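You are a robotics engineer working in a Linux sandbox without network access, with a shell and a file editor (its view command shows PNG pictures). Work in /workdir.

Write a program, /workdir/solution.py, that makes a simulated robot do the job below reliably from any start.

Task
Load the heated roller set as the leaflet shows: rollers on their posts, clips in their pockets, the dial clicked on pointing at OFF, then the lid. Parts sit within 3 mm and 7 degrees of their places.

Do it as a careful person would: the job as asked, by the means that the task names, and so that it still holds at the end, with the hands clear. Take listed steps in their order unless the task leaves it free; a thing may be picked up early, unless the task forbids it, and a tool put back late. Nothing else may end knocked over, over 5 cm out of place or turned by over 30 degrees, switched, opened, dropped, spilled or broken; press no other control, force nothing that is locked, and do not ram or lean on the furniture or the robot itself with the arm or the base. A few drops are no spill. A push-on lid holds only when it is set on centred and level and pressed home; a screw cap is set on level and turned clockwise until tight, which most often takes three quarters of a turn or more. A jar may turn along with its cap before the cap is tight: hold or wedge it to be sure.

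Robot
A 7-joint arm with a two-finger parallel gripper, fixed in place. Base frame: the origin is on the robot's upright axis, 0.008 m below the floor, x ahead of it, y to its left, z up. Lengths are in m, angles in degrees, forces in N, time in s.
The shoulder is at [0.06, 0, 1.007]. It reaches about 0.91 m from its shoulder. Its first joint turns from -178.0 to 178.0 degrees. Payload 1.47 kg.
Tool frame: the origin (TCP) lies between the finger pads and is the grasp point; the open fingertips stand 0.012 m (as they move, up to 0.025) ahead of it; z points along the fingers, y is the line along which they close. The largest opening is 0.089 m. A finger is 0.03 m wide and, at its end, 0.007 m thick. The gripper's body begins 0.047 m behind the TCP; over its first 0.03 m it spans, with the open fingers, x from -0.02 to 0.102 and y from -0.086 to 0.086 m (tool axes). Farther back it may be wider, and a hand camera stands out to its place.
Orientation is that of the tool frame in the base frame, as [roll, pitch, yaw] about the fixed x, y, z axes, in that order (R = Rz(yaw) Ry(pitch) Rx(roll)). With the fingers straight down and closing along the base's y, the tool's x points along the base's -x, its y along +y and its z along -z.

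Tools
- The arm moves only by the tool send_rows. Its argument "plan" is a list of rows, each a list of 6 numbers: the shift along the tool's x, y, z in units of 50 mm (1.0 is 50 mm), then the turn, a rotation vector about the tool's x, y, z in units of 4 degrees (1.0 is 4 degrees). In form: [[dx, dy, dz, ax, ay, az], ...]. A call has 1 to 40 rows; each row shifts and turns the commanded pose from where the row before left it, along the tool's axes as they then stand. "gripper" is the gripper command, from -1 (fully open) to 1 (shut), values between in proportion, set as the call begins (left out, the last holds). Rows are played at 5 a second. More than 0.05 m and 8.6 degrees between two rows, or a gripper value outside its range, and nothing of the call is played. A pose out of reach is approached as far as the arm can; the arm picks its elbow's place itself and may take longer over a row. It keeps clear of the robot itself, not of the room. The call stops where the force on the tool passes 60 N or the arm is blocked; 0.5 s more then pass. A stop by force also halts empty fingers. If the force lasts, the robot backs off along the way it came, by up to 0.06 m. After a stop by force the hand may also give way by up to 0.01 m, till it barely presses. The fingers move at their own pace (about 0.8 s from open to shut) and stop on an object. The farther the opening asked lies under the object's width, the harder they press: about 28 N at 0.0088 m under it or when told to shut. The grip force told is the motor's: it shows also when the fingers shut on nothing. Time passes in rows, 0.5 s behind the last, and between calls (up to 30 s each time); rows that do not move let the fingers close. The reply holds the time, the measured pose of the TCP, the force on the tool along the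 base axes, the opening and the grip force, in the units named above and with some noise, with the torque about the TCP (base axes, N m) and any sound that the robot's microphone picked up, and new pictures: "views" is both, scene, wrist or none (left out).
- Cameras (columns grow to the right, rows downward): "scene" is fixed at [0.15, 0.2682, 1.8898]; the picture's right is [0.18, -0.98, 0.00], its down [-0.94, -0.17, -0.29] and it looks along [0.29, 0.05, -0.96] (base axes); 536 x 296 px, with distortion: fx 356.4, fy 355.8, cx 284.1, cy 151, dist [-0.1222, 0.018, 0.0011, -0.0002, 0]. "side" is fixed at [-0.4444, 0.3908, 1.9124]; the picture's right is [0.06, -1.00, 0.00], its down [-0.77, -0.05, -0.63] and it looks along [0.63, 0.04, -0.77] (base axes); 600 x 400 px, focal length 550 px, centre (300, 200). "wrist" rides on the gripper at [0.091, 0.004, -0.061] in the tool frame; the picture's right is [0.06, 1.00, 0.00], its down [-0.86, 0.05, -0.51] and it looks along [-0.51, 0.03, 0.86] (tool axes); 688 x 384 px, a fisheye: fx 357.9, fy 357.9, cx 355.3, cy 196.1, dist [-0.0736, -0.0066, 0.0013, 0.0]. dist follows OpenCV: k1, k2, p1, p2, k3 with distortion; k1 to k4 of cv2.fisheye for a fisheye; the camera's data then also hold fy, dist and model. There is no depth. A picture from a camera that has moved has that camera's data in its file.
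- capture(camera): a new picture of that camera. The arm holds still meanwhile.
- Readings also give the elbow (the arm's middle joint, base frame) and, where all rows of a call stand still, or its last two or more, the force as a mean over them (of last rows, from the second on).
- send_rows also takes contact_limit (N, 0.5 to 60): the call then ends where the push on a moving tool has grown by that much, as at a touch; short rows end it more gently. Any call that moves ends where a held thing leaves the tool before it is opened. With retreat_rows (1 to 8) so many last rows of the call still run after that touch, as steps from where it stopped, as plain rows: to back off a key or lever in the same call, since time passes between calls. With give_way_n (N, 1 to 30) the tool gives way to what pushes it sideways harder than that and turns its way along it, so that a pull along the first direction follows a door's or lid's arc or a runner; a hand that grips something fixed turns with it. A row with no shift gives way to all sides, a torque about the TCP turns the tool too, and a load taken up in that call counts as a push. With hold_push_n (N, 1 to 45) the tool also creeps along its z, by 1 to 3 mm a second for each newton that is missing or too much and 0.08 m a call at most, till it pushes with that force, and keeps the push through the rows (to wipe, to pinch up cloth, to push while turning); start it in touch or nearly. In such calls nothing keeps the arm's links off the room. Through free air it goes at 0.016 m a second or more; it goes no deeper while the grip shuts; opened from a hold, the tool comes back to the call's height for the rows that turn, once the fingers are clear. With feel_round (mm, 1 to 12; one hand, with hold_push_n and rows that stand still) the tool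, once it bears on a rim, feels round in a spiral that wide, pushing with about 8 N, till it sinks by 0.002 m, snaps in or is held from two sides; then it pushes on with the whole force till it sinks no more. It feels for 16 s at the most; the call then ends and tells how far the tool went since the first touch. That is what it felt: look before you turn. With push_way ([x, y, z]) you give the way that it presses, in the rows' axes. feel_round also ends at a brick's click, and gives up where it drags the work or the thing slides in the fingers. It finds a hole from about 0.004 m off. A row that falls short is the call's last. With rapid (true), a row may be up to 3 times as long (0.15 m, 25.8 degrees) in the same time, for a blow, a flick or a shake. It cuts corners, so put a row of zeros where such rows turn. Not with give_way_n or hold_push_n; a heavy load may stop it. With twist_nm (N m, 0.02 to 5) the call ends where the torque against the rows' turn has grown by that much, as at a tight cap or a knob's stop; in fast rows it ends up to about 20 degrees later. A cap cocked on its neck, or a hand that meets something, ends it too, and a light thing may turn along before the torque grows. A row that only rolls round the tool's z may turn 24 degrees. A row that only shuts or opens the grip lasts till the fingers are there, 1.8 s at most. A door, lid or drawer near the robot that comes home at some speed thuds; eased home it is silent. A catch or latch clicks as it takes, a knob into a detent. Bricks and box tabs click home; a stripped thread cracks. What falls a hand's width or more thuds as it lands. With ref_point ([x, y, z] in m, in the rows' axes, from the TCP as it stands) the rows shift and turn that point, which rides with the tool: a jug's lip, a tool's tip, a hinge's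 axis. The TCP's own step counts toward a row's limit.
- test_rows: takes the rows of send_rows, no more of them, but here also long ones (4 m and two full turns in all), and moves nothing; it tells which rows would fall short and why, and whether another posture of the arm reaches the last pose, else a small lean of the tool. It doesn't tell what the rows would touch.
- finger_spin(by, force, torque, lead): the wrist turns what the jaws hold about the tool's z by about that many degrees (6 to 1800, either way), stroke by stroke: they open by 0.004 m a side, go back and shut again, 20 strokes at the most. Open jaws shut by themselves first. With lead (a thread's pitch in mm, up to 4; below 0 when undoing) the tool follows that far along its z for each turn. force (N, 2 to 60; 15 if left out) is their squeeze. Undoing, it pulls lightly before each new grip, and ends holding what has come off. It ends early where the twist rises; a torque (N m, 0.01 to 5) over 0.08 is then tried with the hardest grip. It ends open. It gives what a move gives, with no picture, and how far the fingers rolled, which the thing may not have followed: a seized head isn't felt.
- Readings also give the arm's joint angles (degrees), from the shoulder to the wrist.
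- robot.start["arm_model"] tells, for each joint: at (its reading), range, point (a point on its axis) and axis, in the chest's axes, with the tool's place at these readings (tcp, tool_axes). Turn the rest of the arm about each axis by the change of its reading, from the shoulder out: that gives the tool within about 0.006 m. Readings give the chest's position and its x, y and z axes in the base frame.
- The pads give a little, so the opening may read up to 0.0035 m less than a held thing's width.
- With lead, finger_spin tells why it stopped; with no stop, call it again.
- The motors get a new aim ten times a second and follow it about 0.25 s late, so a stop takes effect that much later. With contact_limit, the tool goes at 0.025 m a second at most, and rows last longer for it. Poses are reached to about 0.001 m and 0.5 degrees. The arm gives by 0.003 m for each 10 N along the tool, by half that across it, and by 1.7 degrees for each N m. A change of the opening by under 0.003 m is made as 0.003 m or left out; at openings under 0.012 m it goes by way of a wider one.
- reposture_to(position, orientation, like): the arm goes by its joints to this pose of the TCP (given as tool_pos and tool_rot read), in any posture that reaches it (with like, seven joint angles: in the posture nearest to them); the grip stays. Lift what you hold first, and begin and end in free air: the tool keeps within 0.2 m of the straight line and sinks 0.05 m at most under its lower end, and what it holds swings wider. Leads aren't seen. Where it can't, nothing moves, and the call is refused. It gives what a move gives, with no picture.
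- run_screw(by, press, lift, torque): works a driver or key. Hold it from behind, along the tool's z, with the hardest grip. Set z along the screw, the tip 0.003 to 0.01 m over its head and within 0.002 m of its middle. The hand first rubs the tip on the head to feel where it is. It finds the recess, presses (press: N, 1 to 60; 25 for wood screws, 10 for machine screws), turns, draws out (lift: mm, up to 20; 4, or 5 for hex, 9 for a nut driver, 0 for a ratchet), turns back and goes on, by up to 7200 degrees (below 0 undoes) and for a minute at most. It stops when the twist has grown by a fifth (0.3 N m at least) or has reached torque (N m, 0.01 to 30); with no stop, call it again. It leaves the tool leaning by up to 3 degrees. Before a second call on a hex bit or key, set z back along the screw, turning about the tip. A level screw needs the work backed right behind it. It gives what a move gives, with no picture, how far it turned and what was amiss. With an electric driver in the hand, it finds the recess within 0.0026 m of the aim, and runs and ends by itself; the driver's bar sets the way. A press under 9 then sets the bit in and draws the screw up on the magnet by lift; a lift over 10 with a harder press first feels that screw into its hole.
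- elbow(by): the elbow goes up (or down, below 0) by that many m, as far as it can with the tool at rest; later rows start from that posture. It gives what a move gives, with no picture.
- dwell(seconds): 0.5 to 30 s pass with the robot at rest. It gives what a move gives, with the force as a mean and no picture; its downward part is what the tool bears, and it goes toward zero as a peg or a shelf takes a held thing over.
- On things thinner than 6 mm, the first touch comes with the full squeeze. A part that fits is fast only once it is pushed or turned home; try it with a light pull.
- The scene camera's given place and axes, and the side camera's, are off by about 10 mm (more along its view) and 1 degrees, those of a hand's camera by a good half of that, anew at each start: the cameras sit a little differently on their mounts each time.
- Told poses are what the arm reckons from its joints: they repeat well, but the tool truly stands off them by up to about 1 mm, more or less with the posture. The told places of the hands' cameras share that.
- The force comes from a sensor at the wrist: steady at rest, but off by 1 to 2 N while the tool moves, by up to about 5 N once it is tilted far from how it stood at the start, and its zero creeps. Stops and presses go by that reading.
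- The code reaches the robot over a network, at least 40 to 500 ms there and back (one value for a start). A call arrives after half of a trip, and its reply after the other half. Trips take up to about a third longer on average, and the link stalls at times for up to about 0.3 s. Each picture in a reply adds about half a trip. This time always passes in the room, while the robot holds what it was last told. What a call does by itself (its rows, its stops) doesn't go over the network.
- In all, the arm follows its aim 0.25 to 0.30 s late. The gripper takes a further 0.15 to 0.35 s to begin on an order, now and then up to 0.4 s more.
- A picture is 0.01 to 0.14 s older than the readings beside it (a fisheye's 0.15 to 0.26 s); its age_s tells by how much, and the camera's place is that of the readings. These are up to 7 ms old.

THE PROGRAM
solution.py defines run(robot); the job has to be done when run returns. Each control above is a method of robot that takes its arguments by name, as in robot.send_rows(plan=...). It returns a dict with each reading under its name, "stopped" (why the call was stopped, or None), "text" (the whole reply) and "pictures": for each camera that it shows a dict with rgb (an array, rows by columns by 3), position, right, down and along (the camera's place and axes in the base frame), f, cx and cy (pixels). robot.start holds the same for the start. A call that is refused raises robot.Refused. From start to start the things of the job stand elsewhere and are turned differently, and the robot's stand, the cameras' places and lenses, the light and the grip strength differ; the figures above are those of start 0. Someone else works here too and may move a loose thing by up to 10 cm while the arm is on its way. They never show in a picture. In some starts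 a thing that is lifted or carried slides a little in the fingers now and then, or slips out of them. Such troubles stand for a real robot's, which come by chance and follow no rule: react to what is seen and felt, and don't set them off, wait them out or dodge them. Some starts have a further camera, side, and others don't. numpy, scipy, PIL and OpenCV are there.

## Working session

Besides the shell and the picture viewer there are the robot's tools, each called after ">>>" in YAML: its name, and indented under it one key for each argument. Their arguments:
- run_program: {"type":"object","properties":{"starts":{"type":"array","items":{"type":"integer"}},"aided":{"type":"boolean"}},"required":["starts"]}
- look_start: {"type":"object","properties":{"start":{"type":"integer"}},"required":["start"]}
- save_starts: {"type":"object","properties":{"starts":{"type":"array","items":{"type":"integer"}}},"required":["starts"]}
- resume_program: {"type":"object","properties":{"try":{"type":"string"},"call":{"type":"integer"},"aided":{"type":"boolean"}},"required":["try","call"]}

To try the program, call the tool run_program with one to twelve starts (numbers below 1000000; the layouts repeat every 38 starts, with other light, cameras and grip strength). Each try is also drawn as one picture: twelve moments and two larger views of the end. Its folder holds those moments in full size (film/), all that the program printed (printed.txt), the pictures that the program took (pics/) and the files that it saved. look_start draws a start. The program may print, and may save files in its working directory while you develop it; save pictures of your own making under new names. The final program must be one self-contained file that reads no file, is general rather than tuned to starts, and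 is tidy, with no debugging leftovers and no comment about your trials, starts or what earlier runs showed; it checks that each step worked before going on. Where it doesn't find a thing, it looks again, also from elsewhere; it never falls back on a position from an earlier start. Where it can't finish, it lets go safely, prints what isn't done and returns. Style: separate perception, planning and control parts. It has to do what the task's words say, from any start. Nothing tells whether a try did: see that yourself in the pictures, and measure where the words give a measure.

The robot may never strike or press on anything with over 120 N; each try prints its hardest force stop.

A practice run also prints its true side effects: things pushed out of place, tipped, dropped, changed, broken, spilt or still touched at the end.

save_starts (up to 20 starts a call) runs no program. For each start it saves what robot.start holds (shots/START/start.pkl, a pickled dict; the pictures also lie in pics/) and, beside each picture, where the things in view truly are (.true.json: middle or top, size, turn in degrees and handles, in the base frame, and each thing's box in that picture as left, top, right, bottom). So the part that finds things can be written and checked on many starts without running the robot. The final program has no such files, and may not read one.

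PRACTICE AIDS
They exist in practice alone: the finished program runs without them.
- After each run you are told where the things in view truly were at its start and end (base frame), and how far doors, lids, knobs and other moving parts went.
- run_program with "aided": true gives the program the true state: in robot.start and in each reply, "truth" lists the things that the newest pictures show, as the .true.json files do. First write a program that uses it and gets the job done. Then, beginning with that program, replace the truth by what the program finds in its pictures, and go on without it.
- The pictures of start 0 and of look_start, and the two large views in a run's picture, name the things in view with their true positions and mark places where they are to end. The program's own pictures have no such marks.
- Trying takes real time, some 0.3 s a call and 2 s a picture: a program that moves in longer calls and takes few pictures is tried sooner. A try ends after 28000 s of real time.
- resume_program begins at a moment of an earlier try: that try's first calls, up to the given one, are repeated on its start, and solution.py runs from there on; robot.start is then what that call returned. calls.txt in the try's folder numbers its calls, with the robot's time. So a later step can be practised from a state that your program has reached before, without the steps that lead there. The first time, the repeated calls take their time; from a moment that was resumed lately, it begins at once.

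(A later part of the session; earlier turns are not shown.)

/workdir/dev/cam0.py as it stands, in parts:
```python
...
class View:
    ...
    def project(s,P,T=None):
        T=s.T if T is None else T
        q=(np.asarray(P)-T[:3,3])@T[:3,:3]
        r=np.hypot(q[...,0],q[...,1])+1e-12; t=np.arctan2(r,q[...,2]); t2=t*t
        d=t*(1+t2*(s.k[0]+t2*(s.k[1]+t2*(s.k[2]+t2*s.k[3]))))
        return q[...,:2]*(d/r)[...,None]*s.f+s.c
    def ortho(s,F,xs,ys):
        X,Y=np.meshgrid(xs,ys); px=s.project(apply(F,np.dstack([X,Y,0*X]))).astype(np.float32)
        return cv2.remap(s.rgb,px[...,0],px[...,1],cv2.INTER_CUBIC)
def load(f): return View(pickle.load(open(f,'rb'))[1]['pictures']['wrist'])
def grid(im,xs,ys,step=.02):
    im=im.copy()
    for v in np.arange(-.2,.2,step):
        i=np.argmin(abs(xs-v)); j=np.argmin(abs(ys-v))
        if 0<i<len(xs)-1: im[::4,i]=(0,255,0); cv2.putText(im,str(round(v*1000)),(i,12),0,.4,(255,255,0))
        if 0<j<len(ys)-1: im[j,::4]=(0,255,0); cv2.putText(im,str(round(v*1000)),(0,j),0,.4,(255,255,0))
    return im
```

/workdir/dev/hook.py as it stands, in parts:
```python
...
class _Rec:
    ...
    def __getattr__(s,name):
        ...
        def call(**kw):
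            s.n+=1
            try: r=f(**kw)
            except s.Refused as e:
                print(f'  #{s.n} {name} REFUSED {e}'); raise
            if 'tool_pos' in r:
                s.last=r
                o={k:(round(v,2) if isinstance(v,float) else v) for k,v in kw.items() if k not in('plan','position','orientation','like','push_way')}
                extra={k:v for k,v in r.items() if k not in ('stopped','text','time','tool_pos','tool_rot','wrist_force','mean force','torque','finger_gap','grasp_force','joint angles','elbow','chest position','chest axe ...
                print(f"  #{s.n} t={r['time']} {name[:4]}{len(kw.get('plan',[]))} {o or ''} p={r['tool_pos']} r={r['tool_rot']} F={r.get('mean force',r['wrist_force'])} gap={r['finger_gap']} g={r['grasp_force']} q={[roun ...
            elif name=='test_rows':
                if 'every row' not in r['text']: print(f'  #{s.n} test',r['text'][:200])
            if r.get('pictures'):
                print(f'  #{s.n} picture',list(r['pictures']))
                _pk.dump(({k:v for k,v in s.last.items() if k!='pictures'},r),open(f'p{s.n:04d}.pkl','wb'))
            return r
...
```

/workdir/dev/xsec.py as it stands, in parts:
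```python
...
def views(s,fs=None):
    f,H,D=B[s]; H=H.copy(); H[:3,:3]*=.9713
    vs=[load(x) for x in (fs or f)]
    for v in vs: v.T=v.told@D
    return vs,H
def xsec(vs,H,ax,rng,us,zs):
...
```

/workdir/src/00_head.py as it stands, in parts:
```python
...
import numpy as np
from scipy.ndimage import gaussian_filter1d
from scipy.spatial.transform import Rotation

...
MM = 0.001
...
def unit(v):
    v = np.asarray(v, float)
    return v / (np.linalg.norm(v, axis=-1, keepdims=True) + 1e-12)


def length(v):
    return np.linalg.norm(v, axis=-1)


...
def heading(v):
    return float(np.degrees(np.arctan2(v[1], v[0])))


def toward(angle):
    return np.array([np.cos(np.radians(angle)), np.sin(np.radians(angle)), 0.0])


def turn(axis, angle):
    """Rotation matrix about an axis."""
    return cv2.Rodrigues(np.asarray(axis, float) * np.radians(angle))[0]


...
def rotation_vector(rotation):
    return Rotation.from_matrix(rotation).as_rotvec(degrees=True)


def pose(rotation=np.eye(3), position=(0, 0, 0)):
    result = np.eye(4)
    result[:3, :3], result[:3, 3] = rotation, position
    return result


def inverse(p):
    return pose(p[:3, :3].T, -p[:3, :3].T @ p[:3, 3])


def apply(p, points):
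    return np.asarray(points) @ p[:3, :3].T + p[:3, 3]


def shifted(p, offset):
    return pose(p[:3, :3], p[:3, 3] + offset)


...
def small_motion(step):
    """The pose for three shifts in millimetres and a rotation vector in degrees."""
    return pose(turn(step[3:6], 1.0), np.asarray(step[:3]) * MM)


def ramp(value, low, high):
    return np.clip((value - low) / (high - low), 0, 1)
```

View /workdir/tmp/a.png

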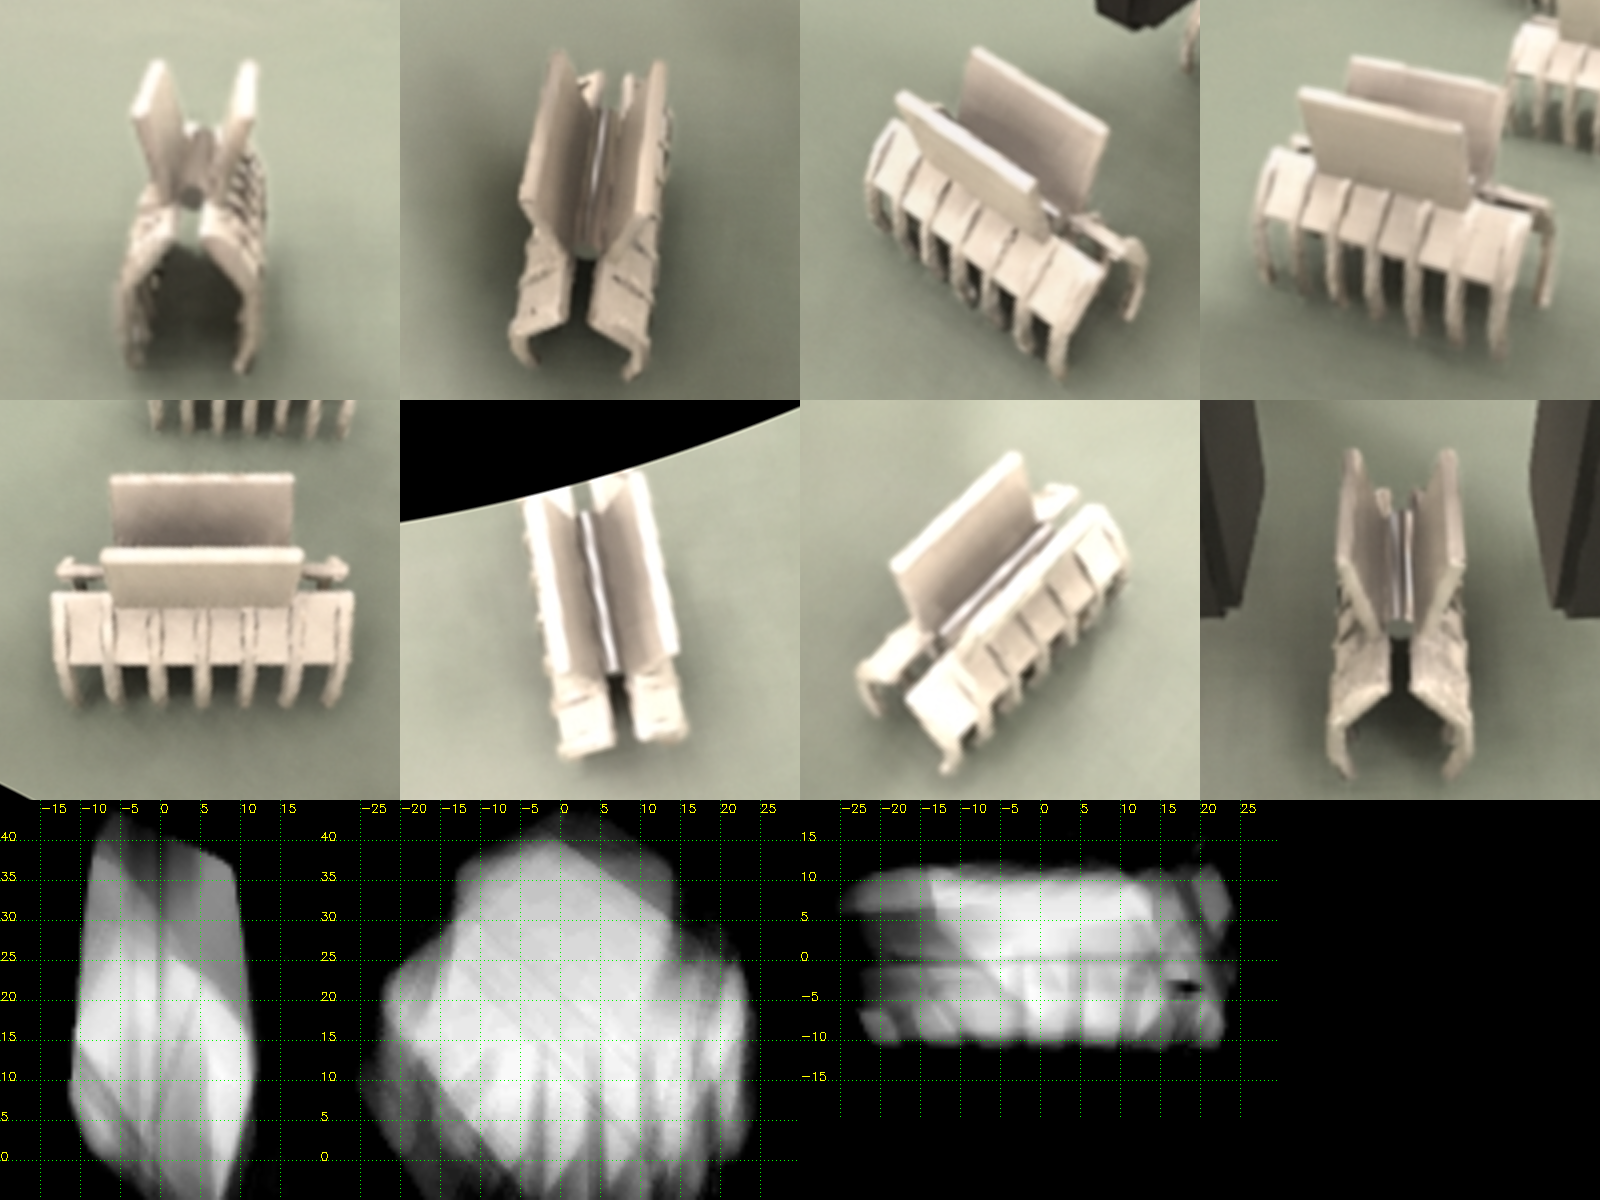

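```bash
cd /workdir; cat > tmp/t.py <<'E'
import sys,json; sys.path.insert(0,'dev')
from xsec import *
np.set_printoptions(precision=2)
def f(c): c=np.log(np.array(c,float)+12); return np.stack([c.mean(-1),c[...,0]-c[...,1],(c[...,0]+c[...,1])/2-c[...,2]],-1)
for s in B:
    vs,H=views(s); th=json.load(open(f'shots/{s}/pics/000_scene.true.json'))['things']; o={}
    def add(k,v,P):
        px=v.project(np.array(P))
        if 60<px[0]<620 and 3<px[1]<260: o.setdefault(k,[]).append(f(cv2.blur(v.rgb,(2,2))[int(px[1]+1),int(px[0]+1)]))
    for v in vs:
        for t in th[1:]:
            c=np.array(t['centre']); d=v.T[:3,3]-c; d[2]=0; d/=np.linalg.norm(d); r=t['size'][0]/2; h=t['size'][2]/2; n=t['name'][:5]
            if n=='white': add(n,v,c)
            else: add(n+'T',v,c+[0,0,h]+d*r*.7); add(n+'S',v,c+d*r*.9); add('dot',v,c+[0,0,h])
        for p in [(-.05,-.08,0),(-.1,-.08,0),(0,-.07,0)]: add('deck',v,apply(H,p))
        add('lamp',v,apply(H,[.0165,-.081,0]))
        for p in [(-.2,0,-.046),(.2,0,-.046),(.25,.05,-.046),(0,.13,-.046),(0,-.13,-.046)]: add('table',v,apply(H,p))
    print(s,' '.join(f"{k}{np.median(x,0)}" for k,x in sorted(o.items())), 'tablesd',np.median(abs(o['table']-np.median(o['table'],0)),0))
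f7=sorted(glob.glob('runs/007_start0/p0*.pkl'))
vs,H=views(0,f7[12:16]+['runs/004_start0/06_lid.pkl','runs/004_start0/07_lid.pkl','runs/005_start0/19_lid.pkl'])
L=pose(rot('z',38)*.985,[.887,.081,.748]); xs=np.arange(-.16,.16,.0004); ys=np.arange(.1,-.1,-.0004)
o=np.hstack([grid(np.uint8(np.mean([v.ortho(L@pose(p=[0,0,z]),xs,ys) for v in vs[:4]],0)*1.4%255),xs,ys) for z in (0,.078)])
zs=np.arange(.105,-.01,-.0002)
vs2,_=views(0,f7[7:11]+['runs/005_start0/10_dial.pkl']+f7[33:35])
cv2.imwrite('tmp/a.png',np.vstack([o[:,:1600],np.hstack([xsec(vs,L,'x',(-.02,.02),np.arange(-.08,.08,.0002)[:800],zs),xsec(vs,L,'y',(-.003,.003),np.arange(-.14,.05,.0002)[:950],zs)])[:,:1600]])[...,::-1])
E
python3 tmp/t.py
```

```text
0 deck[4.58 0.07 0.06] dot[4.67 0.8  0.66] lamp[4.57 0.57 0.58] largeS[4.5  0.1  0.64] largeT[5.18 0.07 0.55] mediuS[ 4.6  -0.17 -0.19] mediuT[ 5.2  -0.16 -0.19] smallS[4.68 0.36 0.19] smallT[5.22 0.32 0.15] table[ 5.11 -0.01  0.11] white[5.23 0.07 0.14] tablesd [0.09 0.01 0.01]
1 deck[ 4.84  0.07 -0.06] dot[4.67 0.83 0.36] lamp[4.66 0.67 0.19] largeS[4.48 0.16 0.64] largeT[5.07 0.16 0.59] mediuS[ 4.5  -0.23 -0.3 ] mediuT[ 5.08 -0.22 -0.32] smallS[4.53 0.44 0.03] smallT[5.07 0.45 0.  ] table[ 5.09 -0.04 -0.02] white[ 4.96  0.05 -0.03] tablesd [0.06 0.01 0.  ]
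2 deck[ 4.66  0.01 -0.06] dot[4.7  0.72 0.36] lamp[4.7  0.49 0.12] largeS[4.55 0.08 0.44] largeT[5.16 0.09 0.51] mediuS[ 4.56 -0.23 -0.28] mediuT[ 5.15 -0.21 -0.29] smallS[4.54 0.3  0.07] smallT[5.26 0.3  0.02] table[ 4.84 -0.04 -0.  ] white[ 5.06  0.02 -0.01] tablesd [0.23 0.01 0.01]
4 deck[ 4.64  0.06 -0.01] dot[4.73 0.85 0.79] lamp[4.52 0.67 0.53] largeS[4.55 0.12 0.74] largeT[5.27 0.11 0.68] mediuS[ 4.71 -0.2  -0.21] mediuT[ 5.28 -0.24 -0.29] smallS[4.7  0.41 0.2 ] smallT[5.33 0.39 0.13] table[ 5.01 -0.03  0.06] white[5.12 0.06 0.11] tablesd [0.05 0.   0.01]
18 deck[ 4.22  0.   -0.12] dot[4.51 0.98 0.61] lamp[4.26 0.62 0.32] largeS[4.48 0.05 0.57] largeT[5.1  0.06 0.55] mediuS[ 4.35 -0.35 -0.39] mediuT[ 5.04 -0.37 -0.47] smallS[4.59 0.39 0.02] smallT[ 5.11  0.38 -0.05] table[ 5.06 -0.1  -0.1 ] white[ 5.02 -0.02 -0.06] tablesd [0.15 0.01 0.01]
```

View /workdir/tmp/a.png

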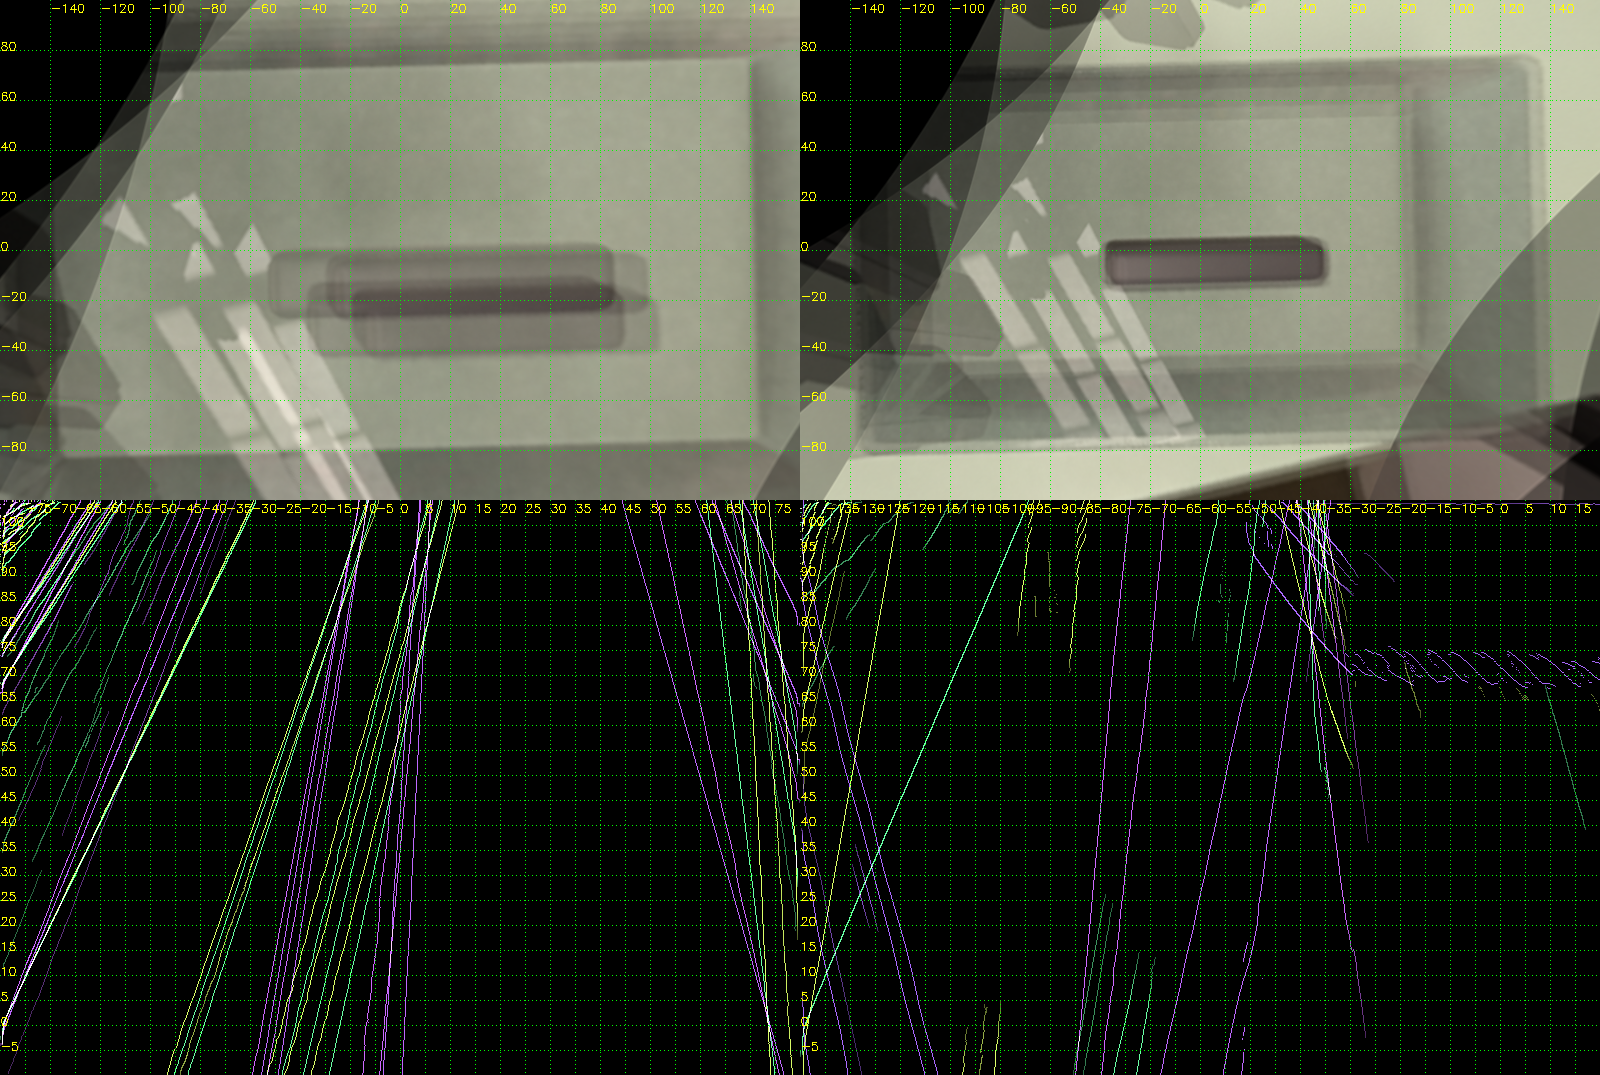

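```bash
cd /workdir; cat > src/10_model.py <<'E'
# ======================================================================================
# The model of the set (millimetres at nominal size; the true size is measured at each start)
# ======================================================================================

ROLLER_RADII = {"large": 18.0, "medium": 14.0, "small": 11.0}
ROLLER_PAINTS = {"large": "yellow", "medium": "blue", "small": "pink"}
ROLLER_HEIGHT = 63.0
POST_RADII = {"large": 10.0, "medium": 7.0, "small": 4.7}
POST_ROWS = {"large": 66.0, "medium": 16.0, "small": -28.0}
POST_COLUMNS = (-110.0, -57.0, -4.0, 49.0)
POST_HEIGHT = 45.0
DECK = 46.0
POCKET_COLUMN, POCKET_ROWS = 106.5, (72.0, 38.0, 4.0, -30.0)
SHAFT, LAMP, LID_MIDDLE = (90.0, -81.0), (16.3, -81.0), (0.0, 21.0)
LID_TOP, HANDLE_TOP = 74.0, 90.0
LEAFLET_HALF, LEAFLET_DEPTH, LEAFLET_HEIGHT = 200.0, 125.0, 270.0
ORDER = ("large", "medium", "small", "clip", "dial", "lid")


def box(xs, ys, zs):
    return np.array(list(itertools.product(xs, ys, zs)), float)


def disc(size, height, middle=(0, 0), sides=32):
    return np.array([toward(a) * size + (*middle, height) for a in np.arange(sides) * 360 / sides])


def drum(size, low, high, middle=(0, 0), sides=32):
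    return np.vstack([disc(size, z, middle, sides) for z in (low, high)])


def prism(xs, section):
    return np.array([(x, y, z) for x in xs for y, z in section], float)


def bevelled(half_x, half_y, low, high, bevel):
    x, y = half_x - bevel, half_y - bevel
    return np.vstack([box((-half_x, half_x), (-y, y), (low + bevel, high - bevel)),
                      box((-x, x), (-half_y, half_y), (low + bevel, high - bevel)),
                      box((-x, x), (-y, y), (low, high))])


class Solids:
    """Convex bodies, each given by the planes of its faces."""

    def __init__(self, planes):
        self.planes = list(planes)
        self.stack = np.vstack(self.planes)
        self.firsts = np.cumsum([0] + [len(p) for p in self.planes[:-1]])

    @classmethod
    def around(cls, corner_sets):
        return cls(np.unique(ConvexHull(c).equations.round(7), axis=0) for c in corner_sets)

    @classmethod
    def joined(cls, groups):
        return cls(p for group in groups for p in group.planes)

    def at(self, place):
        back = inverse(place)
        return Solids(p @ back for p in self.planes)

    def distance(self, points):
        """For each point, at most its distance from the nearest body (below 0 inside)."""
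        heights = points @ self.stack[:, :3].T + self.stack[:, 3]
        return np.maximum.reduceat(heights, self.firsts, axis=1).min(axis=1)

    def entries(self, eye, points):
        """Where each ray enters each body, as a share of the way to its point (inf: never)."""
        rates = (points - eye) @ self.stack[:, :3].T + 1e-12
        shares = -(self.stack[:, :3] @ eye + self.stack[:, 3]) / rates
        enter = np.maximum.reduceat(np.where(rates < 0, shares, 0), self.firsts, axis=1)
        leave = np.minimum.reduceat(np.where(rates > 0, shares, np.inf), self.firsts, axis=1)
        return np.where(enter < leave, enter, np.inf)


class Shape:
    """How a thing looks: points on the edges of its convex pieces and of its printed marks."""

    def __init__(self, pieces, marks, scale, spacing=2.0):
        rows = []

        def add(a, b, faces, outward, paint, is_mark, step):
            count = max(1, round(length(b - a) / step))
            for share in (np.arange(count) + 0.5) / count:
                rows.append((a + (b - a) * share, unit(b - a), faces, unit(outward), paint, is_mark))

        for corners, paint in pieces:
            hull = ConvexHull(corners)
            for i, j in itertools.product(range(len(hull.simplices) * bool(paint)), range(3)):
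                faces = hull.equations[[i, hull.neighbors[i, j]], :3]
                if i < hull.neighbors[i, j] and faces[0] @ faces[1] < 0.9999:
                    a, b = corners[np.delete(hull.simplices[i], j)]
                    add(a, b, faces, faces.sum(axis=0), paint, False, spacing)
        for border, paint in marks:
            for a, b in zip(border, np.roll(border, -1, axis=0)):
                add(a, b, np.array([Z, -Z]), np.cross(b - a, Z), paint, True, min(spacing, 3.0))
        self.points, self.tangents, self.faces, self.outward, self.paints, self.is_mark = (
            np.array(column) for column in zip(*rows))
        self.points *= scale * MM
        self.corners = [corners * scale * MM for corners, _ in pieces]
        self.solids = Solids.around(self.corners)
        self.painted = np.array([bool(paint) for _, paint in pieces])

    def outline(self, eye):
        """Indices of the edge points that show from `eye` (given in the thing's own frame)."""
        sight = self.points - eye
        index = np.flatnonzero(np.einsum("nfk,nk->nf", self.faces, sight).prod(axis=1) < 0)
        points, sight = self.points[index], sight[index]
        aside = unit(np.cross(self.tangents[index], sight))
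        aside *= np.sign((aside * self.outward[index]).sum(axis=1))[:, None]
        entries = self.solids.entries(eye, points + aside * 0.004 * length(sight)[:, None])
        hidden = (entries < 1 - (2 * MM / length(sight))[:, None]).any(axis=1)
        merged = np.isfinite(entries[:, self.painted]).any(axis=1) & ~self.is_mark[index]
        return index[~hidden & ~merged]


@dataclass
class Grip:
    """A way to pinch a part: across `axis` (None: any diameter) at `point`."""
    axis: object
    point: np.ndarray
    width: float
    depths: tuple
    floor: float = -1.0
    cost: float = 0.0


@dataclass
class Kind:
    """A sort of part. Its frame has the origin under its middle and z up as it is fitted."""
    name: str
    paint: str
    shape: Shape
    hull: list
    grips: list
    seats: list
    spins: tuple
    mouth: float
    rests: list = field(default_factory=list)

    def __post_init__(self):
        self.bulk = Solids.around(self.hull)
        self.corners = np.vstack(self.hull)
        self.height = self.corners[:, 2].max()
        self.middle = Z * self.height / 2
        self.girth = length(self.corners[:, :2]).max()

    def resting(self, rotation, middle, level):
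        """The pose, so turned, with the middle over `middle` and the lowest point at `level`."""
        lowest = min((c @ rotation[2]).min() for c in self.shape.corners)
        return pose(rotation, (*(middle - rotation @ self.middle)[:2], level - lowest))


class Kit:
    """All things of the set at one size."""

    def __init__(self, scale):
        self.scale, self.mm = scale, scale * MM
        kinds = [self._roller(name) for name in ROLLER_RADII]
        self.kinds = {k.name: k for k in kinds + [self._clip(), self._dial(), self._lid()]}
        posts = [drum(POST_RADII[name] + 0.5, DECK, DECK + POST_HEIGHT, (x, y), 10)
                 for name, y in POST_ROWS.items() for x in POST_COLUMNS]
        fixtures = posts + [box((79, 134), (-45.5, 87.5), (DECK, DECK + 10)),
                            drum(3.2, DECK, DECK + 9, SHAFT, 8)]
        marks = [(disc(5.0, DECK + 0.1, LAMP, 16), "red")]
        for (name, y), x in itertools.product(POST_ROWS.items(), POST_COLUMNS):
            outer, inner = (disc(ROLLER_RADII[name] + d, DECK, (x, y), 20) for d in (2.2, -0.8))
            marks += [(outer, ROLLER_PAINTS[name]), (inner[::-1], ROLLER_PAINTS[name])]
        body = bevelled(143.0, 102.7, 2.0, DECK, 1.7)
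        self.heater = Shape([(body, "black")] + [(c, None) for c in fixtures], marks, scale, 8.0)

    def _seat(self, x, y, lift=0.0, yaw=0.0):
        return pose(turn(Z, yaw), np.array([x, y, DECK + lift]) * self.mm)

    def _roller(self, name):
        size, paint, top, mm = ROLLER_RADII[name], ROLLER_PAINTS[name], ROLLER_HEIGHT, self.mm
        pieces = [drum(size, 0, 2.5), drum(size - 1.0, 2.5, top - 2.5), drum(size, top - 2.5, top)]
        return Kind(
            name, paint,
            Shape([(c, paint) for c in pieces], [(disc(4.0, top + 0.1, sides=16), "red")],
                  self.scale, 3.0),
            hull=[drum(size, 0, top, sides=16) * mm],
            grips=[Grip(None, Z * (top - 9) * mm, 2 * size * mm, (0.011, 0.005, 0.0))],
            seats=[self._seat(x, POST_ROWS[name]) for x in POST_COLUMNS],
            spins=tuple(range(0, 360, 15)), mouth=POST_HEIGHT * mm,
            rests=[turn(Y, 90), turn(Y, 180)])

    def _clip(self):
        mm, pieces = self.mm, []
        half = [prism((-13.5, 13.5), [(1.7, 21), (3.7, 20.4), (8.3, 35.6), (6.3, 36.3)]),
                prism((-22, 22), [(1.5, 19.5), (2.6, 21.6), (9.8, 15.2), (8.2, 13.5)])]
        for x in range(-21, 22, 7):
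            half.append(prism((x - 1, x + 1), [(8.0, 14), (9.8, 15.2), (10.5, 7), (8.6, 7)]))
            half.append(prism((x - 1, x + 1), [(8.6, 7), (10.5, 7), (8.5, 0), (7.0, 0.3)]))
        for side in (1, -1):
            pieces += [(c * (1, side, 1), "white") for c in half]
        pieces.append((box((-12, 12), (-2.2, 2.2), (21, 24.5)), "white"))
        section = [(s * y, z) for y, z in ((8.5, 0), (10.5, 7), (9.8, 15), (8.3, 36.3))
                   for s in (1, -1)]
        return Kind(
            "clip", "white", Shape(pieces, [], self.scale),
            hull=[prism((-22, 22), section) * mm],
            grips=[Grip(Y, Z * 35.5 * mm, 16.6 * mm, (0.010, 0.007), floor=18 * mm),
                   Grip(X, Z * 18 * mm, 44 * mm, (0.005, 0.002, 0.0), cost=3.0)],
            seats=[self._seat(POCKET_COLUMN, y) for y in POCKET_ROWS],
            spins=(0, 180), mouth=10 * mm, rests=[turn(X, 94), turn(X, 180), turn(Y, 90)])

    def _dial(self):
        mm = self.mm
        pointer = np.array([(1.5, -1.2, 15.1), (12, -1.2, 15.1), (12, 1.2, 15.1), (1.5, 1.2, 15.1)])
        return Kind(
            "dial", "grey",
            Shape([(drum(12.5, 0, 15), "grey")], [(pointer, "red")], self.scale, 1.0),
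            hull=[drum(12.5, 0, 15, sides=16) * mm],
            grips=[Grip(None, Z * 11 * mm, 25 * mm, (0.007, 0.004, 0.002, 0.0))],
            seats=[self._seat(*SHAFT, lift=2.0, yaw=180.0)],
            spins=(0,), mouth=7 * mm, rests=[turn(Y, 90), turn(Y, 180)])

    def _lid(self):
        mm = self.mm
        cover = bevelled(141.5, 79.5, 0, LID_TOP, 1.0)
        handle = bevelled(42, 8, LID_TOP - 1, HANDLE_TOP, 1.7)
        return Kind(
            "lid", "black", Shape([(handle, "black")], [], self.scale),
            hull=[cover * mm, handle * mm],
            grips=[Grip(Y, Z * (HANDLE_TOP - 4) * mm, 16 * mm, (0.009, 0.006, 0.003, 0.0),
                        floor=(LID_TOP + 2) * mm)],
            seats=[self._seat(*LID_MIDDLE)], spins=(0, 180), mouth=6 * mm)


def finger_reach(gap):
    """How far the fingertips stand ahead of the TCP at this opening."""
    return 0.0115 + np.sqrt(0.055 ** 2 - (gap / 2 - 0.009) ** 2) - 0.042


def hand_pieces(gap):
    """Corners of the convex pieces of the gripper in the tool frame; the first two are fingers."""
    tip, pad = finger_reach(gap) / MM, gap / 2 / MM
    finger = prism((-15, 15), [(pad, tip), (pad + 7, tip), (pad + 33, tip - 56), (pad, tip - 56)])
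    links = box((-20, 20), (-pad - 42, pad + 42), (tip - 58, -100))
    palm = box((-40, 40), (-60, 60), (-72, -150))
    camera = box((20, 112), (-32, 32), (-42, -110))
    wrist = box((-50, 50), (-50, 50), (-150, -290))
    return [c * MM for c in (finger, finger * (1, -1, 1), links, palm, camera, wrist)]


E
cat > src/20_perception.py <<'E'
# ======================================================================================
# Perception
# ======================================================================================

# For each paint: the colour map that shows it, and whether it is lighter (1) or darker (-1)
# than other things of the same hue.
PAINTS = {"yellow": ("yellow", 0), "blue": ("blue", 0), "pink": ("pink", 0), "red": ("red", 0),
          "white": ("neutral", 1), "grey": ("neutral", 0), "black": ("neutral", -1)}
GLOW = 12.0


def tones(rgb):
    """Lightness, redness and yellowness as logarithms, so that light and cast only add."""
    r, g, b = np.moveaxis(np.log(rgb + GLOW), -1, 0)
    return (r + g + b) / 3, r - g, (r + g) / 2 - b


def smooth(image, sigma):
    return cv2.GaussianBlur(image, (0, 0), sigma)


def pick(image, pixels):
    """The image's values at pixel places of any array shape."""
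    coordinates = [pixels[..., 1], pixels[..., 0]]
    return map_coordinates(image, coordinates, order=1, mode="nearest")


def camera_pose(picture):
    axes = np.array([picture["right"], picture["down"], picture["along"]]).T
    return pose(Rotation.from_matrix(axes).as_matrix(), picture["position"])


class View:
    """One picture of the hand's fisheye camera."""

    def __init__(self, picture, tool, gap, mount_error, table_hue):
        self.rgb = np.asarray(picture["rgb"], np.float32)
        self.size = np.array(self.rgb.shape[1::-1])
        self.focal = np.array([picture["f"], picture.get("fy", picture["f"])])
        self.centre = np.array([picture["cx"], picture["cy"]])
        self.bend = np.append(np.asarray(picture["dist"], float)[3::-1], 1.0)
        self.told, self.tool = camera_pose(picture), tool
        self.pose = self.told @ mount_error
        self.fingers = Solids.around(hand_pieces(gap)[:3]).at(tool)
        self.fingers.stack[:, 3] -= 1.0 * MM
        r, g, b = np.moveaxis(smooth(self.rgb, 0.6), -1, 0)
        self.channels = [(r + g + b) / 3, 1.6 * (r - g), 0.9 * ((r + g) / 2 - b)]
        self.set_table_hue(table_hue)

    @property
    def eye(self):
        return self.pose[:3, 3]

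    def project(self, points, camera=None):
        local = apply(inverse(self.pose if camera is None else camera), points)
        angle = np.minimum(np.arctan2(length(local[..., :2]), local[..., 2]), 1.7)
        bent = angle * np.polyval(self.bend, angle ** 2)
        return unit(local[..., :2]) * bent[..., None] * self.focal + self.centre

    def on_level(self, pixels, level):
        """Where the rays through these pixels meet a level plane."""
        flat = (np.asarray(pixels) - self.centre) / self.focal
        angles = np.linspace(0, 1.5, 300)
        angle = np.interp(length(flat), angles * np.polyval(self.bend, angles ** 2), angles)
        local = np.concatenate([unit(flat) * np.sin(angle)[..., None], np.cos(angle)[..., None]], -1)
        rays = local @ self.pose[:3, :3].T
        return self.eye + rays * ((level - self.eye[2]) / np.minimum(rays[..., 2:], -0.02))

    def frames(self, pixels, margin=3):
        return (((pixels > margin) & (pixels < self.size - 1 - margin)).all(axis=-1)
                & (length((pixels - self.centre) / self.focal) < 0.93))

    def shows(self, points, blockers=None):
        """Which points are in the picture and not behind the fingers or the given bodies."""
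        free = self.frames(self.project(points))
        for solids in (self.fingers, blockers):
            if solids is not None and free.any():
                free[free] = solids.entries(self.eye, points[free]).min(axis=1) > 0.99
        return free

    def set_table_hue(self, hue):
        """Makes the colour maps. Colours count relative to the table, which undoes the cast."""
        light, red, yellow = tones(smooth(self.rgb, 0.9))
        hues = np.stack([red, yellow], axis=-1)[::4, ::4][light[::4, ::4] > 4.4]
        if hue is None:
            greener = hues[hues[:, 0] <= np.quantile(hues[:, 0], 0.4)] if len(hues) else [(0, 0)]
            hue = np.median(greener, axis=0)
        for _ in range(3):
            alike = hues[length(hues - hue) < 0.035]
            hue = np.median(alike, axis=0) if len(alike) > 1200 else hue
        self.table_hue = hue
        red, yellow = red - hue[0], yellow - hue[1]
        table = 1 - ramp(np.hypot(red, 0.6 * yellow), 0.028, 0.052)
        weights = cv2.resize(table * (light > 4.2), None, fx=0.25, fy=0.25) + 1e-6
        small = cv2.resize(light, None, fx=0.25, fy=0.25)
        usual = (small * weights).sum() / weights.sum()
        level = (smooth(small * weights, 5) + 0.01 * usual) / (smooth(weights, 5) + 0.01)
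        light = light - cv2.resize(level, tuple(self.size))
        table *= 1 - ramp(light, 0.18, 0.3)
        neutral = (1 - table) * (1 - ramp(np.hypot(red - 0.05, 0.7 * yellow), 0.13, 0.19))
        lit = ramp(light, -1.5, -1.1)
        self.maps = {
            "table": table * ramp(light, -0.9, -0.6),
            "neutral": neutral,
            "pale": neutral * ramp(light, -0.5, -0.3),
            "dark": ramp(-light, 0.2, 0.4) * (1 - ramp(np.hypot(red - 0.05, yellow), 0.15, 0.22)),
            "yellow": ramp(yellow - 0.8 * np.abs(red - 0.08), 0.12, 0.26) * lit,
            "blue": ramp(-0.6 * red - 0.8 * yellow, 0.11, 0.2) * ramp(-red, 0, 0.05) * lit,
            "pink": ramp(red - 0.6 * np.abs(yellow - 0.03), 0.15, 0.23) * lit,
            "red": ramp(red + 0.7 * yellow, 0.42, 0.85) * ramp(red - 0.5 * yellow, 0.05, 0.25),
        }

    def top_down(self, name, xs, ys, level):
        """A colour map laid on a level grid, and which cells the picture holds."""
        grid = np.stack([*np.meshgrid(xs, ys), np.full((len(ys), len(xs)), level)], axis=-1)
        pixels = self.project(grid)
        return pick(smooth(self.maps[name], 1.5), pixels), self.frames(pixels)

    def silhouette(self, corner_sets, place, grow=0):
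        """The pixels that convex pieces cover."""
        mask = np.zeros(self.size[::-1], np.uint8)
        for corners in corner_sets:
            between = (corners[:, None] + corners[None]).reshape(-1, 3) / 2
            pixels = self.project(apply(place, between)).round().astype(np.int32)
            cv2.fillConvexPoly(mask, cv2.convexHull(pixels), 1)
        return cv2.dilate(mask, np.ones((2 * grow + 1,) * 2, np.uint8)) > 0


class Probes:
    """Short search lines across a shape's expected outline, and the edges found on them."""

    STEP = 0.5

    def __init__(self, view, shape, place, blockers, most=500):
        index = shape.outline(apply(inverse(place), view.eye))
        index = index[view.shows(apply(place, shape.points[index]), blockers)]
        index = index[np.unique(np.linspace(0, len(index) - 1, min(most, len(index))).astype(int))]
        self.view, self.own_points = view, shape.points[index]
        self.paints, self.is_mark = shape.paints[index], shape.is_mark[index]
        self.points = apply(place, self.own_points)
        self.pixels = view.project(self.points)
        along, out = (view.project(apply(place, self.own_points + 1e-4 * d[index])) - self.pixels
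                      for d in (shape.tangents, shape.outward))
        self.normals = unit(along[:, ::-1] * (1, -1))
        self.normals *= np.sign((self.normals * out).sum(axis=1))[:, None]

    def shifts(self, motion):
        """How many pixels each outline point moves along its line under a motion."""
        moved = self.view.project(apply(motion, self.points))
        return ((moved - self.pixels) * self.normals).sum(axis=1)

    def beside(self, name, offset):
        return pick(self.view.maps[name], self.pixels + offset * self.normals)

    def scan(self, reach):
        """Rates each place within `reach` pixels for being the edge of the right paint."""
        half = int(np.ceil(reach / self.STEP)) + 4
        self.offsets = np.arange(-half, half + 1) * self.STEP
        lines = self.pixels[:, None] + self.normals[:, None] * self.offsets[:, None]
        values = np.array([pick(channel, lines) for channel in self.view.channels])
        slopes = gaussian_filter1d(values, 1.4, axis=2, order=1) / self.STEP
        self.slope = np.linalg.norm(slopes, axis=0)
        self.rating = ramp(self.slope / (values[0] + 30), 0.008, 0.03)
        self.rating *= (self.slope / (maximum_filter1d(self.slope, 7, axis=1) + 1e-6)) ** 2
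        for paint in set(self.paints):
            rows, (name, lighter) = self.paints == paint, PAINTS[paint]
            match = pick(self.view.maps[name], lines[rows])
            inside, outside = np.roll(match, 3, axis=1), np.roll(match, -5, axis=1)
            by_light = 0.35 + 0.35 * np.sign(-lighter * slopes[0][rows])
            self.rating[rows] *= ramp(inside, 0, 0.7) * np.maximum(1 - outside, by_light)
        self.rating[:, :3] = self.rating[:, -5:] = 0

    def edges(self):
        """Each line's best nearby edge: its offset in pixels and its rating."""
        left, right = np.roll(self.slope, 1, axis=1), np.roll(self.slope, -1, axis=1)
        peaks = self.rating * ((self.slope >= left) & (self.slope > right))
        best = (peaks / (1 + (self.offsets / 2.5) ** 2)).argmax(axis=1)
        at = np.arange(len(best)), best
        curve = np.minimum(left[at] - 2 * self.slope[at] + right[at], -1e-6)
        finer = np.clip((left[at] - right[at]) / (2 * curve), -0.5, 0.5)
        return self.offsets[best] + finer * self.STEP, peaks[at]


@dataclass
class Freedom:
    """The ways a pose may be off: rows of (shift in mm, turn in degrees) in a frame, as ranges."""
    frame: np.ndarray
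    ways: np.ndarray

    @classmethod
    def of(cls, frame, **ranges):
        names = ("x", "y", "z", "roll", "pitch", "yaw")
        return cls(frame, np.array([np.eye(6)[names.index(n)] * r for n, r in ranges.items() if r]))

    def motion(self, shares):
        return self.frame @ small_motion(shares @ self.ways) @ inverse(self.frame)


@dataclass
class Fit:
    pose: np.ndarray
    support: float = 0.0
    mark_support: float = 0.0
    probes: Probes = None


def fit_shape(view, shape, guess, freedom, blockers=None, fine_rounds=3):
    """Moves a shape within its freedom until its outline lies on the picture's edges."""
    count = len(freedom.ways)
    shares = np.zeros(count)

    def probe(most):
        motion = freedom.motion(shares)
        probes = Probes(view, shape, motion @ guess, blockers, most)
        rates = [probes.shifts(freedom.motion(shares + 0.01 * e) @ inverse(motion)) / 0.01
                 for e in np.eye(count)]
        return probes, np.array(rates).T

    extent = np.ones(count)
    for _ in range(4):
        probes, rates = probe(130)
        if len(rates) < 12:
            return Fit(guess)
        travel = np.sqrt((rates ** 2).mean(axis=0)) * extent
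        stride = 1.0
        while np.prod(2 * np.floor(travel / stride) + 1) > 4000:
            stride *= 1.15
        steps = np.floor(travel / stride).astype(int)
        axes = [np.arange(-n, n + 1) / max(n, 1) * e for n, e in zip(steps, extent)]
        trials = np.stack(np.meshgrid(*axes), axis=-1).reshape(-1, count)
        moves = trials @ rates.T
        probes.scan(min(np.abs(moves).max(), 70) + 2)
        width = 2 * int(stride) + 1
        rating = gaussian_filter1d(maximum_filter1d(probes.rating, width, axis=1), stride, axis=1)
        columns = np.rint((moves - probes.offsets[0]) / Probes.STEP).astype(int)
        scores = rating[np.arange(len(rates)), np.clip(columns, 0, rating.shape[1] - 1)].mean(axis=1)
        shares += trials[np.argmax(scores - 0.01 * ((shares + trials) ** 2).sum(axis=1))]
        if stride < 1.4:
            break
        extent = np.minimum(extent, 1.5 * extent / np.maximum(steps, 1))
    for _ in range(fine_rounds):
        probes, rates = probe(500)
        if len(rates) < 12:
            return Fit(guess)
        probes.scan(3)
        offsets, ratings = probes.edges()
        change = np.zeros(count)
        for spread in (2.0, 1.0, 0.7, 0.7):
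            weights = ratings / (1 + ((offsets - rates @ change) / spread) ** 2)
            change = np.linalg.solve(rates.T @ (rates * weights[:, None]) + 6.0 * np.eye(count),
                                     rates.T @ (weights * offsets) - 6.0 * shares)
        shares += change
    hits = ramp(ratings, 0.05, 0.3) * (1 - ramp(np.abs(offsets - rates @ change), 0.9, 1.8))
    marks = hits[probes.is_mark]
    return Fit(freedom.motion(shares) @ guess, hits.mean(), marks.mean() if len(marks) > 3 else 0.0,
               probes)


def sweep(views, layers, middle, half, cell, yaws):
    """The level pose at which a pattern of colour samples matches best, and how well (-1 to 1).

    Each layer is (colour map, height, sample places in the thing's frame, sign, tolerance).
    """
    xs, ys = (np.arange(m - half, m + half, cell) for m in middle[:2])
    margin = int(max(length(layer[2]).max() for layer in layers) / cell) + 2
    planes = []
    for name, level, _, sign, tolerance in layers:
        values, seen = np.array([view.top_down(name, xs, ys, level) for view in views]).swapaxes(0, 1)
        plane = ((2 * values - 1) * seen).sum(axis=0) / np.maximum(seen.sum(axis=0), 1)
        kernel = cv2.getStructuringElement(cv2.MORPH_ELLIPSE, (2 * round(tolerance / cell) + 1,) * 2)
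        planes.append(np.pad(sign * smooth(cv2.dilate(plane.astype(np.float32), kernel), 1), margin))
    best = -np.inf, None
    for yaw in yaws:
        total = np.zeros((len(ys), len(xs)), np.float32)
        for plane, layer in zip(planes, layers):
            for i, j in np.rint(layer[2][:, :2] @ turn(Z, yaw)[:2, :2].T / cell).astype(int) + margin:
                total += plane[j:j + len(ys), i:i + len(xs)] / (len(layer[2]) * len(layers))
        j, i = np.unravel_index(total.argmax(), total.shape)
        if total[j, i] > best[0]:
            best = total[j, i], pose(turn(Z, yaw), (xs[i], ys[j], 0))
    return best


def blobs(mask, least):
    """Middle pixel and area of each connected patch of at least that many pixels."""
    _, _, stats, middles = cv2.connectedComponentsWithStats(mask.astype(np.uint8))
    return [(m, area) for m, area in zip(middles[1:], stats[1:, cv2.CC_STAT_AREA]) if area >= least]


def find_heater(view, kit, table, loaded=(), blockers=None):
    """Searches a whole picture for the heater by its rings and by the rollers already on it."""
    layers = []
    for name, size in ROLLER_RADII.items():
        for number, x in enumerate(POST_COLUMNS):
            full = (name, number) in loaded
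            places = disc(size * (0.7 if full else 1.0), 0, (x, POST_ROWS[name]), 6) * kit.mm
            level = table + (DECK + ROLLER_HEIGHT * full) * kit.mm
            layers.append((ROLLER_PAINTS[name], level, places, 1, 0.008))
    strip = box(range(-120, 121, 30), (-80,), (0,)) * kit.mm
    layers += [("table", table + DECK * kit.mm, strip, -1, 0.0)] * 2
    middle = view.on_level(view.centre, table)
    _, place = sweep([view], layers, middle, 0.36, 0.004, range(0, 360, 4))
    place = shifted(place, table * Z)
    deck = shifted(place, DECK * kit.mm * Z)
    rough = fit_shape(view, kit.heater, place, Freedom.of(deck, x=14, y=14, z=30, yaw=5), blockers)
    freedom = Freedom.of(deck, x=5, y=5, z=8, roll=2, pitch=2, yaw=2)
    return fit_shape(view, kit.heater, rough.pose, freedom, blockers)


def calibrate(fits, heater):
    """From several views of the heater: the camera's error on its mount, the heater's pose
    and its size relative to the model that was fitted."""
    samples = []
    for fit in fits:
        offsets, ratings = fit.probes.edges()
        good = (ratings > 0.3) & (np.abs(offsets) < 1.5) & fit.probes.is_mark
        found = fit.probes.pixels + fit.probes.normals * offsets[:, None]
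        samples.append((fit.probes.view, fit.probes.own_points[good], found[good],
                        fit.probes.normals[good]))

    def unpack(x):
        return small_motion(x[:6]), heater @ small_motion([*x[6:9], 0, 0, x[9]]), 1 + x[10] / 100

    def misses(x):
        mount, place, size = unpack(x)
        pixels = [((view.project(apply(place, points * size), view.told @ mount) - found)
                   * normals).sum(axis=1) for view, points, found, normals in samples]
        return np.concatenate(pixels + [x[:3] / 10, x[3:6]])

    solution = least_squares(misses, np.zeros(11), loss="soft_l1", f_scale=0.7)
    return (*unpack(solution.x), float(np.median(np.abs(solution.fun))))


E
python3 - <<'E'
p='/workdir/src/00_head.py'; s=open(p).read()
s=s.replace("from scipy.ndimage import gaussian_filter1d\n","from scipy.ndimage import gaussian_filter1d, map_coordinates, maximum_filter1d\nfrom scipy.optimize import least_squares\nfrom scipy.spatial import ConvexHull\n")
open(p,'w').write(s)
E
cat > dev/lib.py <<'E'
import glob,pickle,json,time,sys,os
os.environ['OPENBLAS_NUM_THREADS']='1'
for _f in sorted(glob.glob('/workdir/src/*.py')): exec(compile(open(_f).read(),_f,'exec'))
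np.set_printoptions(precision=3,suppress=True,linewidth=200)
def tool_of(r): return pose(Rotation.from_euler('xyz',r['tool_rot'],degrees=True).as_matrix(),r['tool_pos'])
def loadv(f,mount=np.eye(4),hue=None):
    r,c=pickle.load(open(f,'rb')); return View(c['pictures']['wrist'],tool_of(r),r['finger_gap'],mount,hue)
def truth(s): return json.load(open(f'/workdir/shots/{s%38}/pics/000_scene.true.json'))['things']
def draw(view,fits,sc=2,crop=None):
    im=cv2.resize(view.rgb.astype(np.uint8),None,fx=sc,fy=sc,interpolation=cv2.INTER_CUBIC)
    for f in fits:
        if f.probes is None: continue
        p=f.probes; o,r=p.edges()
        for q,oo,rr in zip(p.pixels,o,r):
            cv2.circle(im,tuple(((q+.5)*sc-.5).round().astype(int)),1 if sc>1.5 else 0,(0,255,0) if rr>.2 and abs(oo)<1.3 else (255,0,255),-1)
        cv2.putText(im,f'{f.support:.2f}',tuple((p.pixels.max(0)*sc).astype(int)),0,.45,(255,255,0))
    if crop is not None:
        c=(np.array(crop[0])*sc).astype(int); h=crop[1]; im=np.pad(im,((h,h),(h,h),(0,0))); c=np.clip(c,0,[688*sc,384*sc]); im=im[c[1]:c[1]+2*h,c[0]:c[0]+2*h]
    return im
def show(ims,cols=2,out='/workdir/tmp/a.png'):
    ims=[np.dstack([np.uint8(i*255)]*3) if i.ndim==2 else np.uint8(i) for i in ims]
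    while len(ims)%cols: ims.append(np.zeros_like(ims[0]))
    cv2.imwrite(out,np.vstack([np.hstack(ims[i:i+cols]) for i in range(0,len(ims),cols)])[...,::-1])
E
cat > tmp/t.py <<'E'
import sys; sys.path.insert(0,'dev')
from lib import *
t=time.time(); kit=Kit(.975); print(time.time()-t); ims=[]; cal={}
for s in [0,1,2,4,18]:
    fs=sorted(glob.glob(f'runs/006_start{s}/*heater.pkl')+glob.glob(f'runs/006_start{s}/00*.pkl')) if s else sorted(glob.glob('runs/004_start0/0[0-2]*.pkl')+glob.glob('runs/005_start0/1[48]_shaft.pkl'))
    fits=[]; t=time.time()
    for f in fs:
        v=loadv(f); fits.append(find_heater(v,kit,.74))
    m,H,sz,e=calibrate([f for f in fits if f.support>.5],pose(turn(Z,heading(fits[0].pose[:3,0])),fits[0].pose[:3,3])); T=truth(s)[0]
    print(s,[round(float(f.support),2) for f in fits],m[:3,3]*1000,rotation_vector(m[:3,:3]),(H[:3,3]-[*T['centre'][:2],T['foot_top_z'][0]])*1000,round(sz*.975,4),round((T['size'][0]+T['size'][1])/.496,4),round(e,2),round(time.time()-t,1),v.table_hue)
    ims.append(draw(fits[1].probes.view,fits[1:2],1.2)); cal[s]=(m,H,sz*.975,v.table_hue)
show(ims[1:]); pickle.dump(cal,open('tmp/cal.pkl','wb'))
E
python3 tmp/t.py
```

```text
0.1458754539489746
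0 [0.92, 0.93, 0.98, 0.87, 1.0] [-5.588 -1.804 10.009] [-0.056  0.015  0.128] [ 0.411 -0.901 -1.081] 0.9874 0.9859 0.47 1.6 [-0.009  0.117]
1 [0.97, 1.0, 0.99, 0.97, 0.96] [  9.145   2.007 -14.26 ] [ 0.901  0.267 -1.187] [-0.35   1.77   0.266] 0.9455 0.9355 0.33 1.5 [-0.036 -0.014]
2 [0.96, 0.97, 0.98, 0.98, 0.99] [ 2.155  0.759 -7.312] [-0.131  0.16  -0.351] [-0.572 -0.089  0.009] 1.0216 1.0181 0.34 1.5 [-0.043 -0.002]
4 [0.95, 0.98, 0.97, 0.95, 0.97] [ 1.81  -2.139  2.623] [-0.584 -0.512 -0.366] [-0.294  0.47  -0.91 ] 0.9746 0.9718 0.32 1.4 [-0.035  0.074]
18 [0.99, 0.99, 0.98, 0.98, 0.99] [5.246 1.346 8.813] [-0.245 -0.467 -0.375] [ 0.069 -0.342 -1.145] 1.0173 1.0202 0.29 1.5 [-0.102 -0.088]
```

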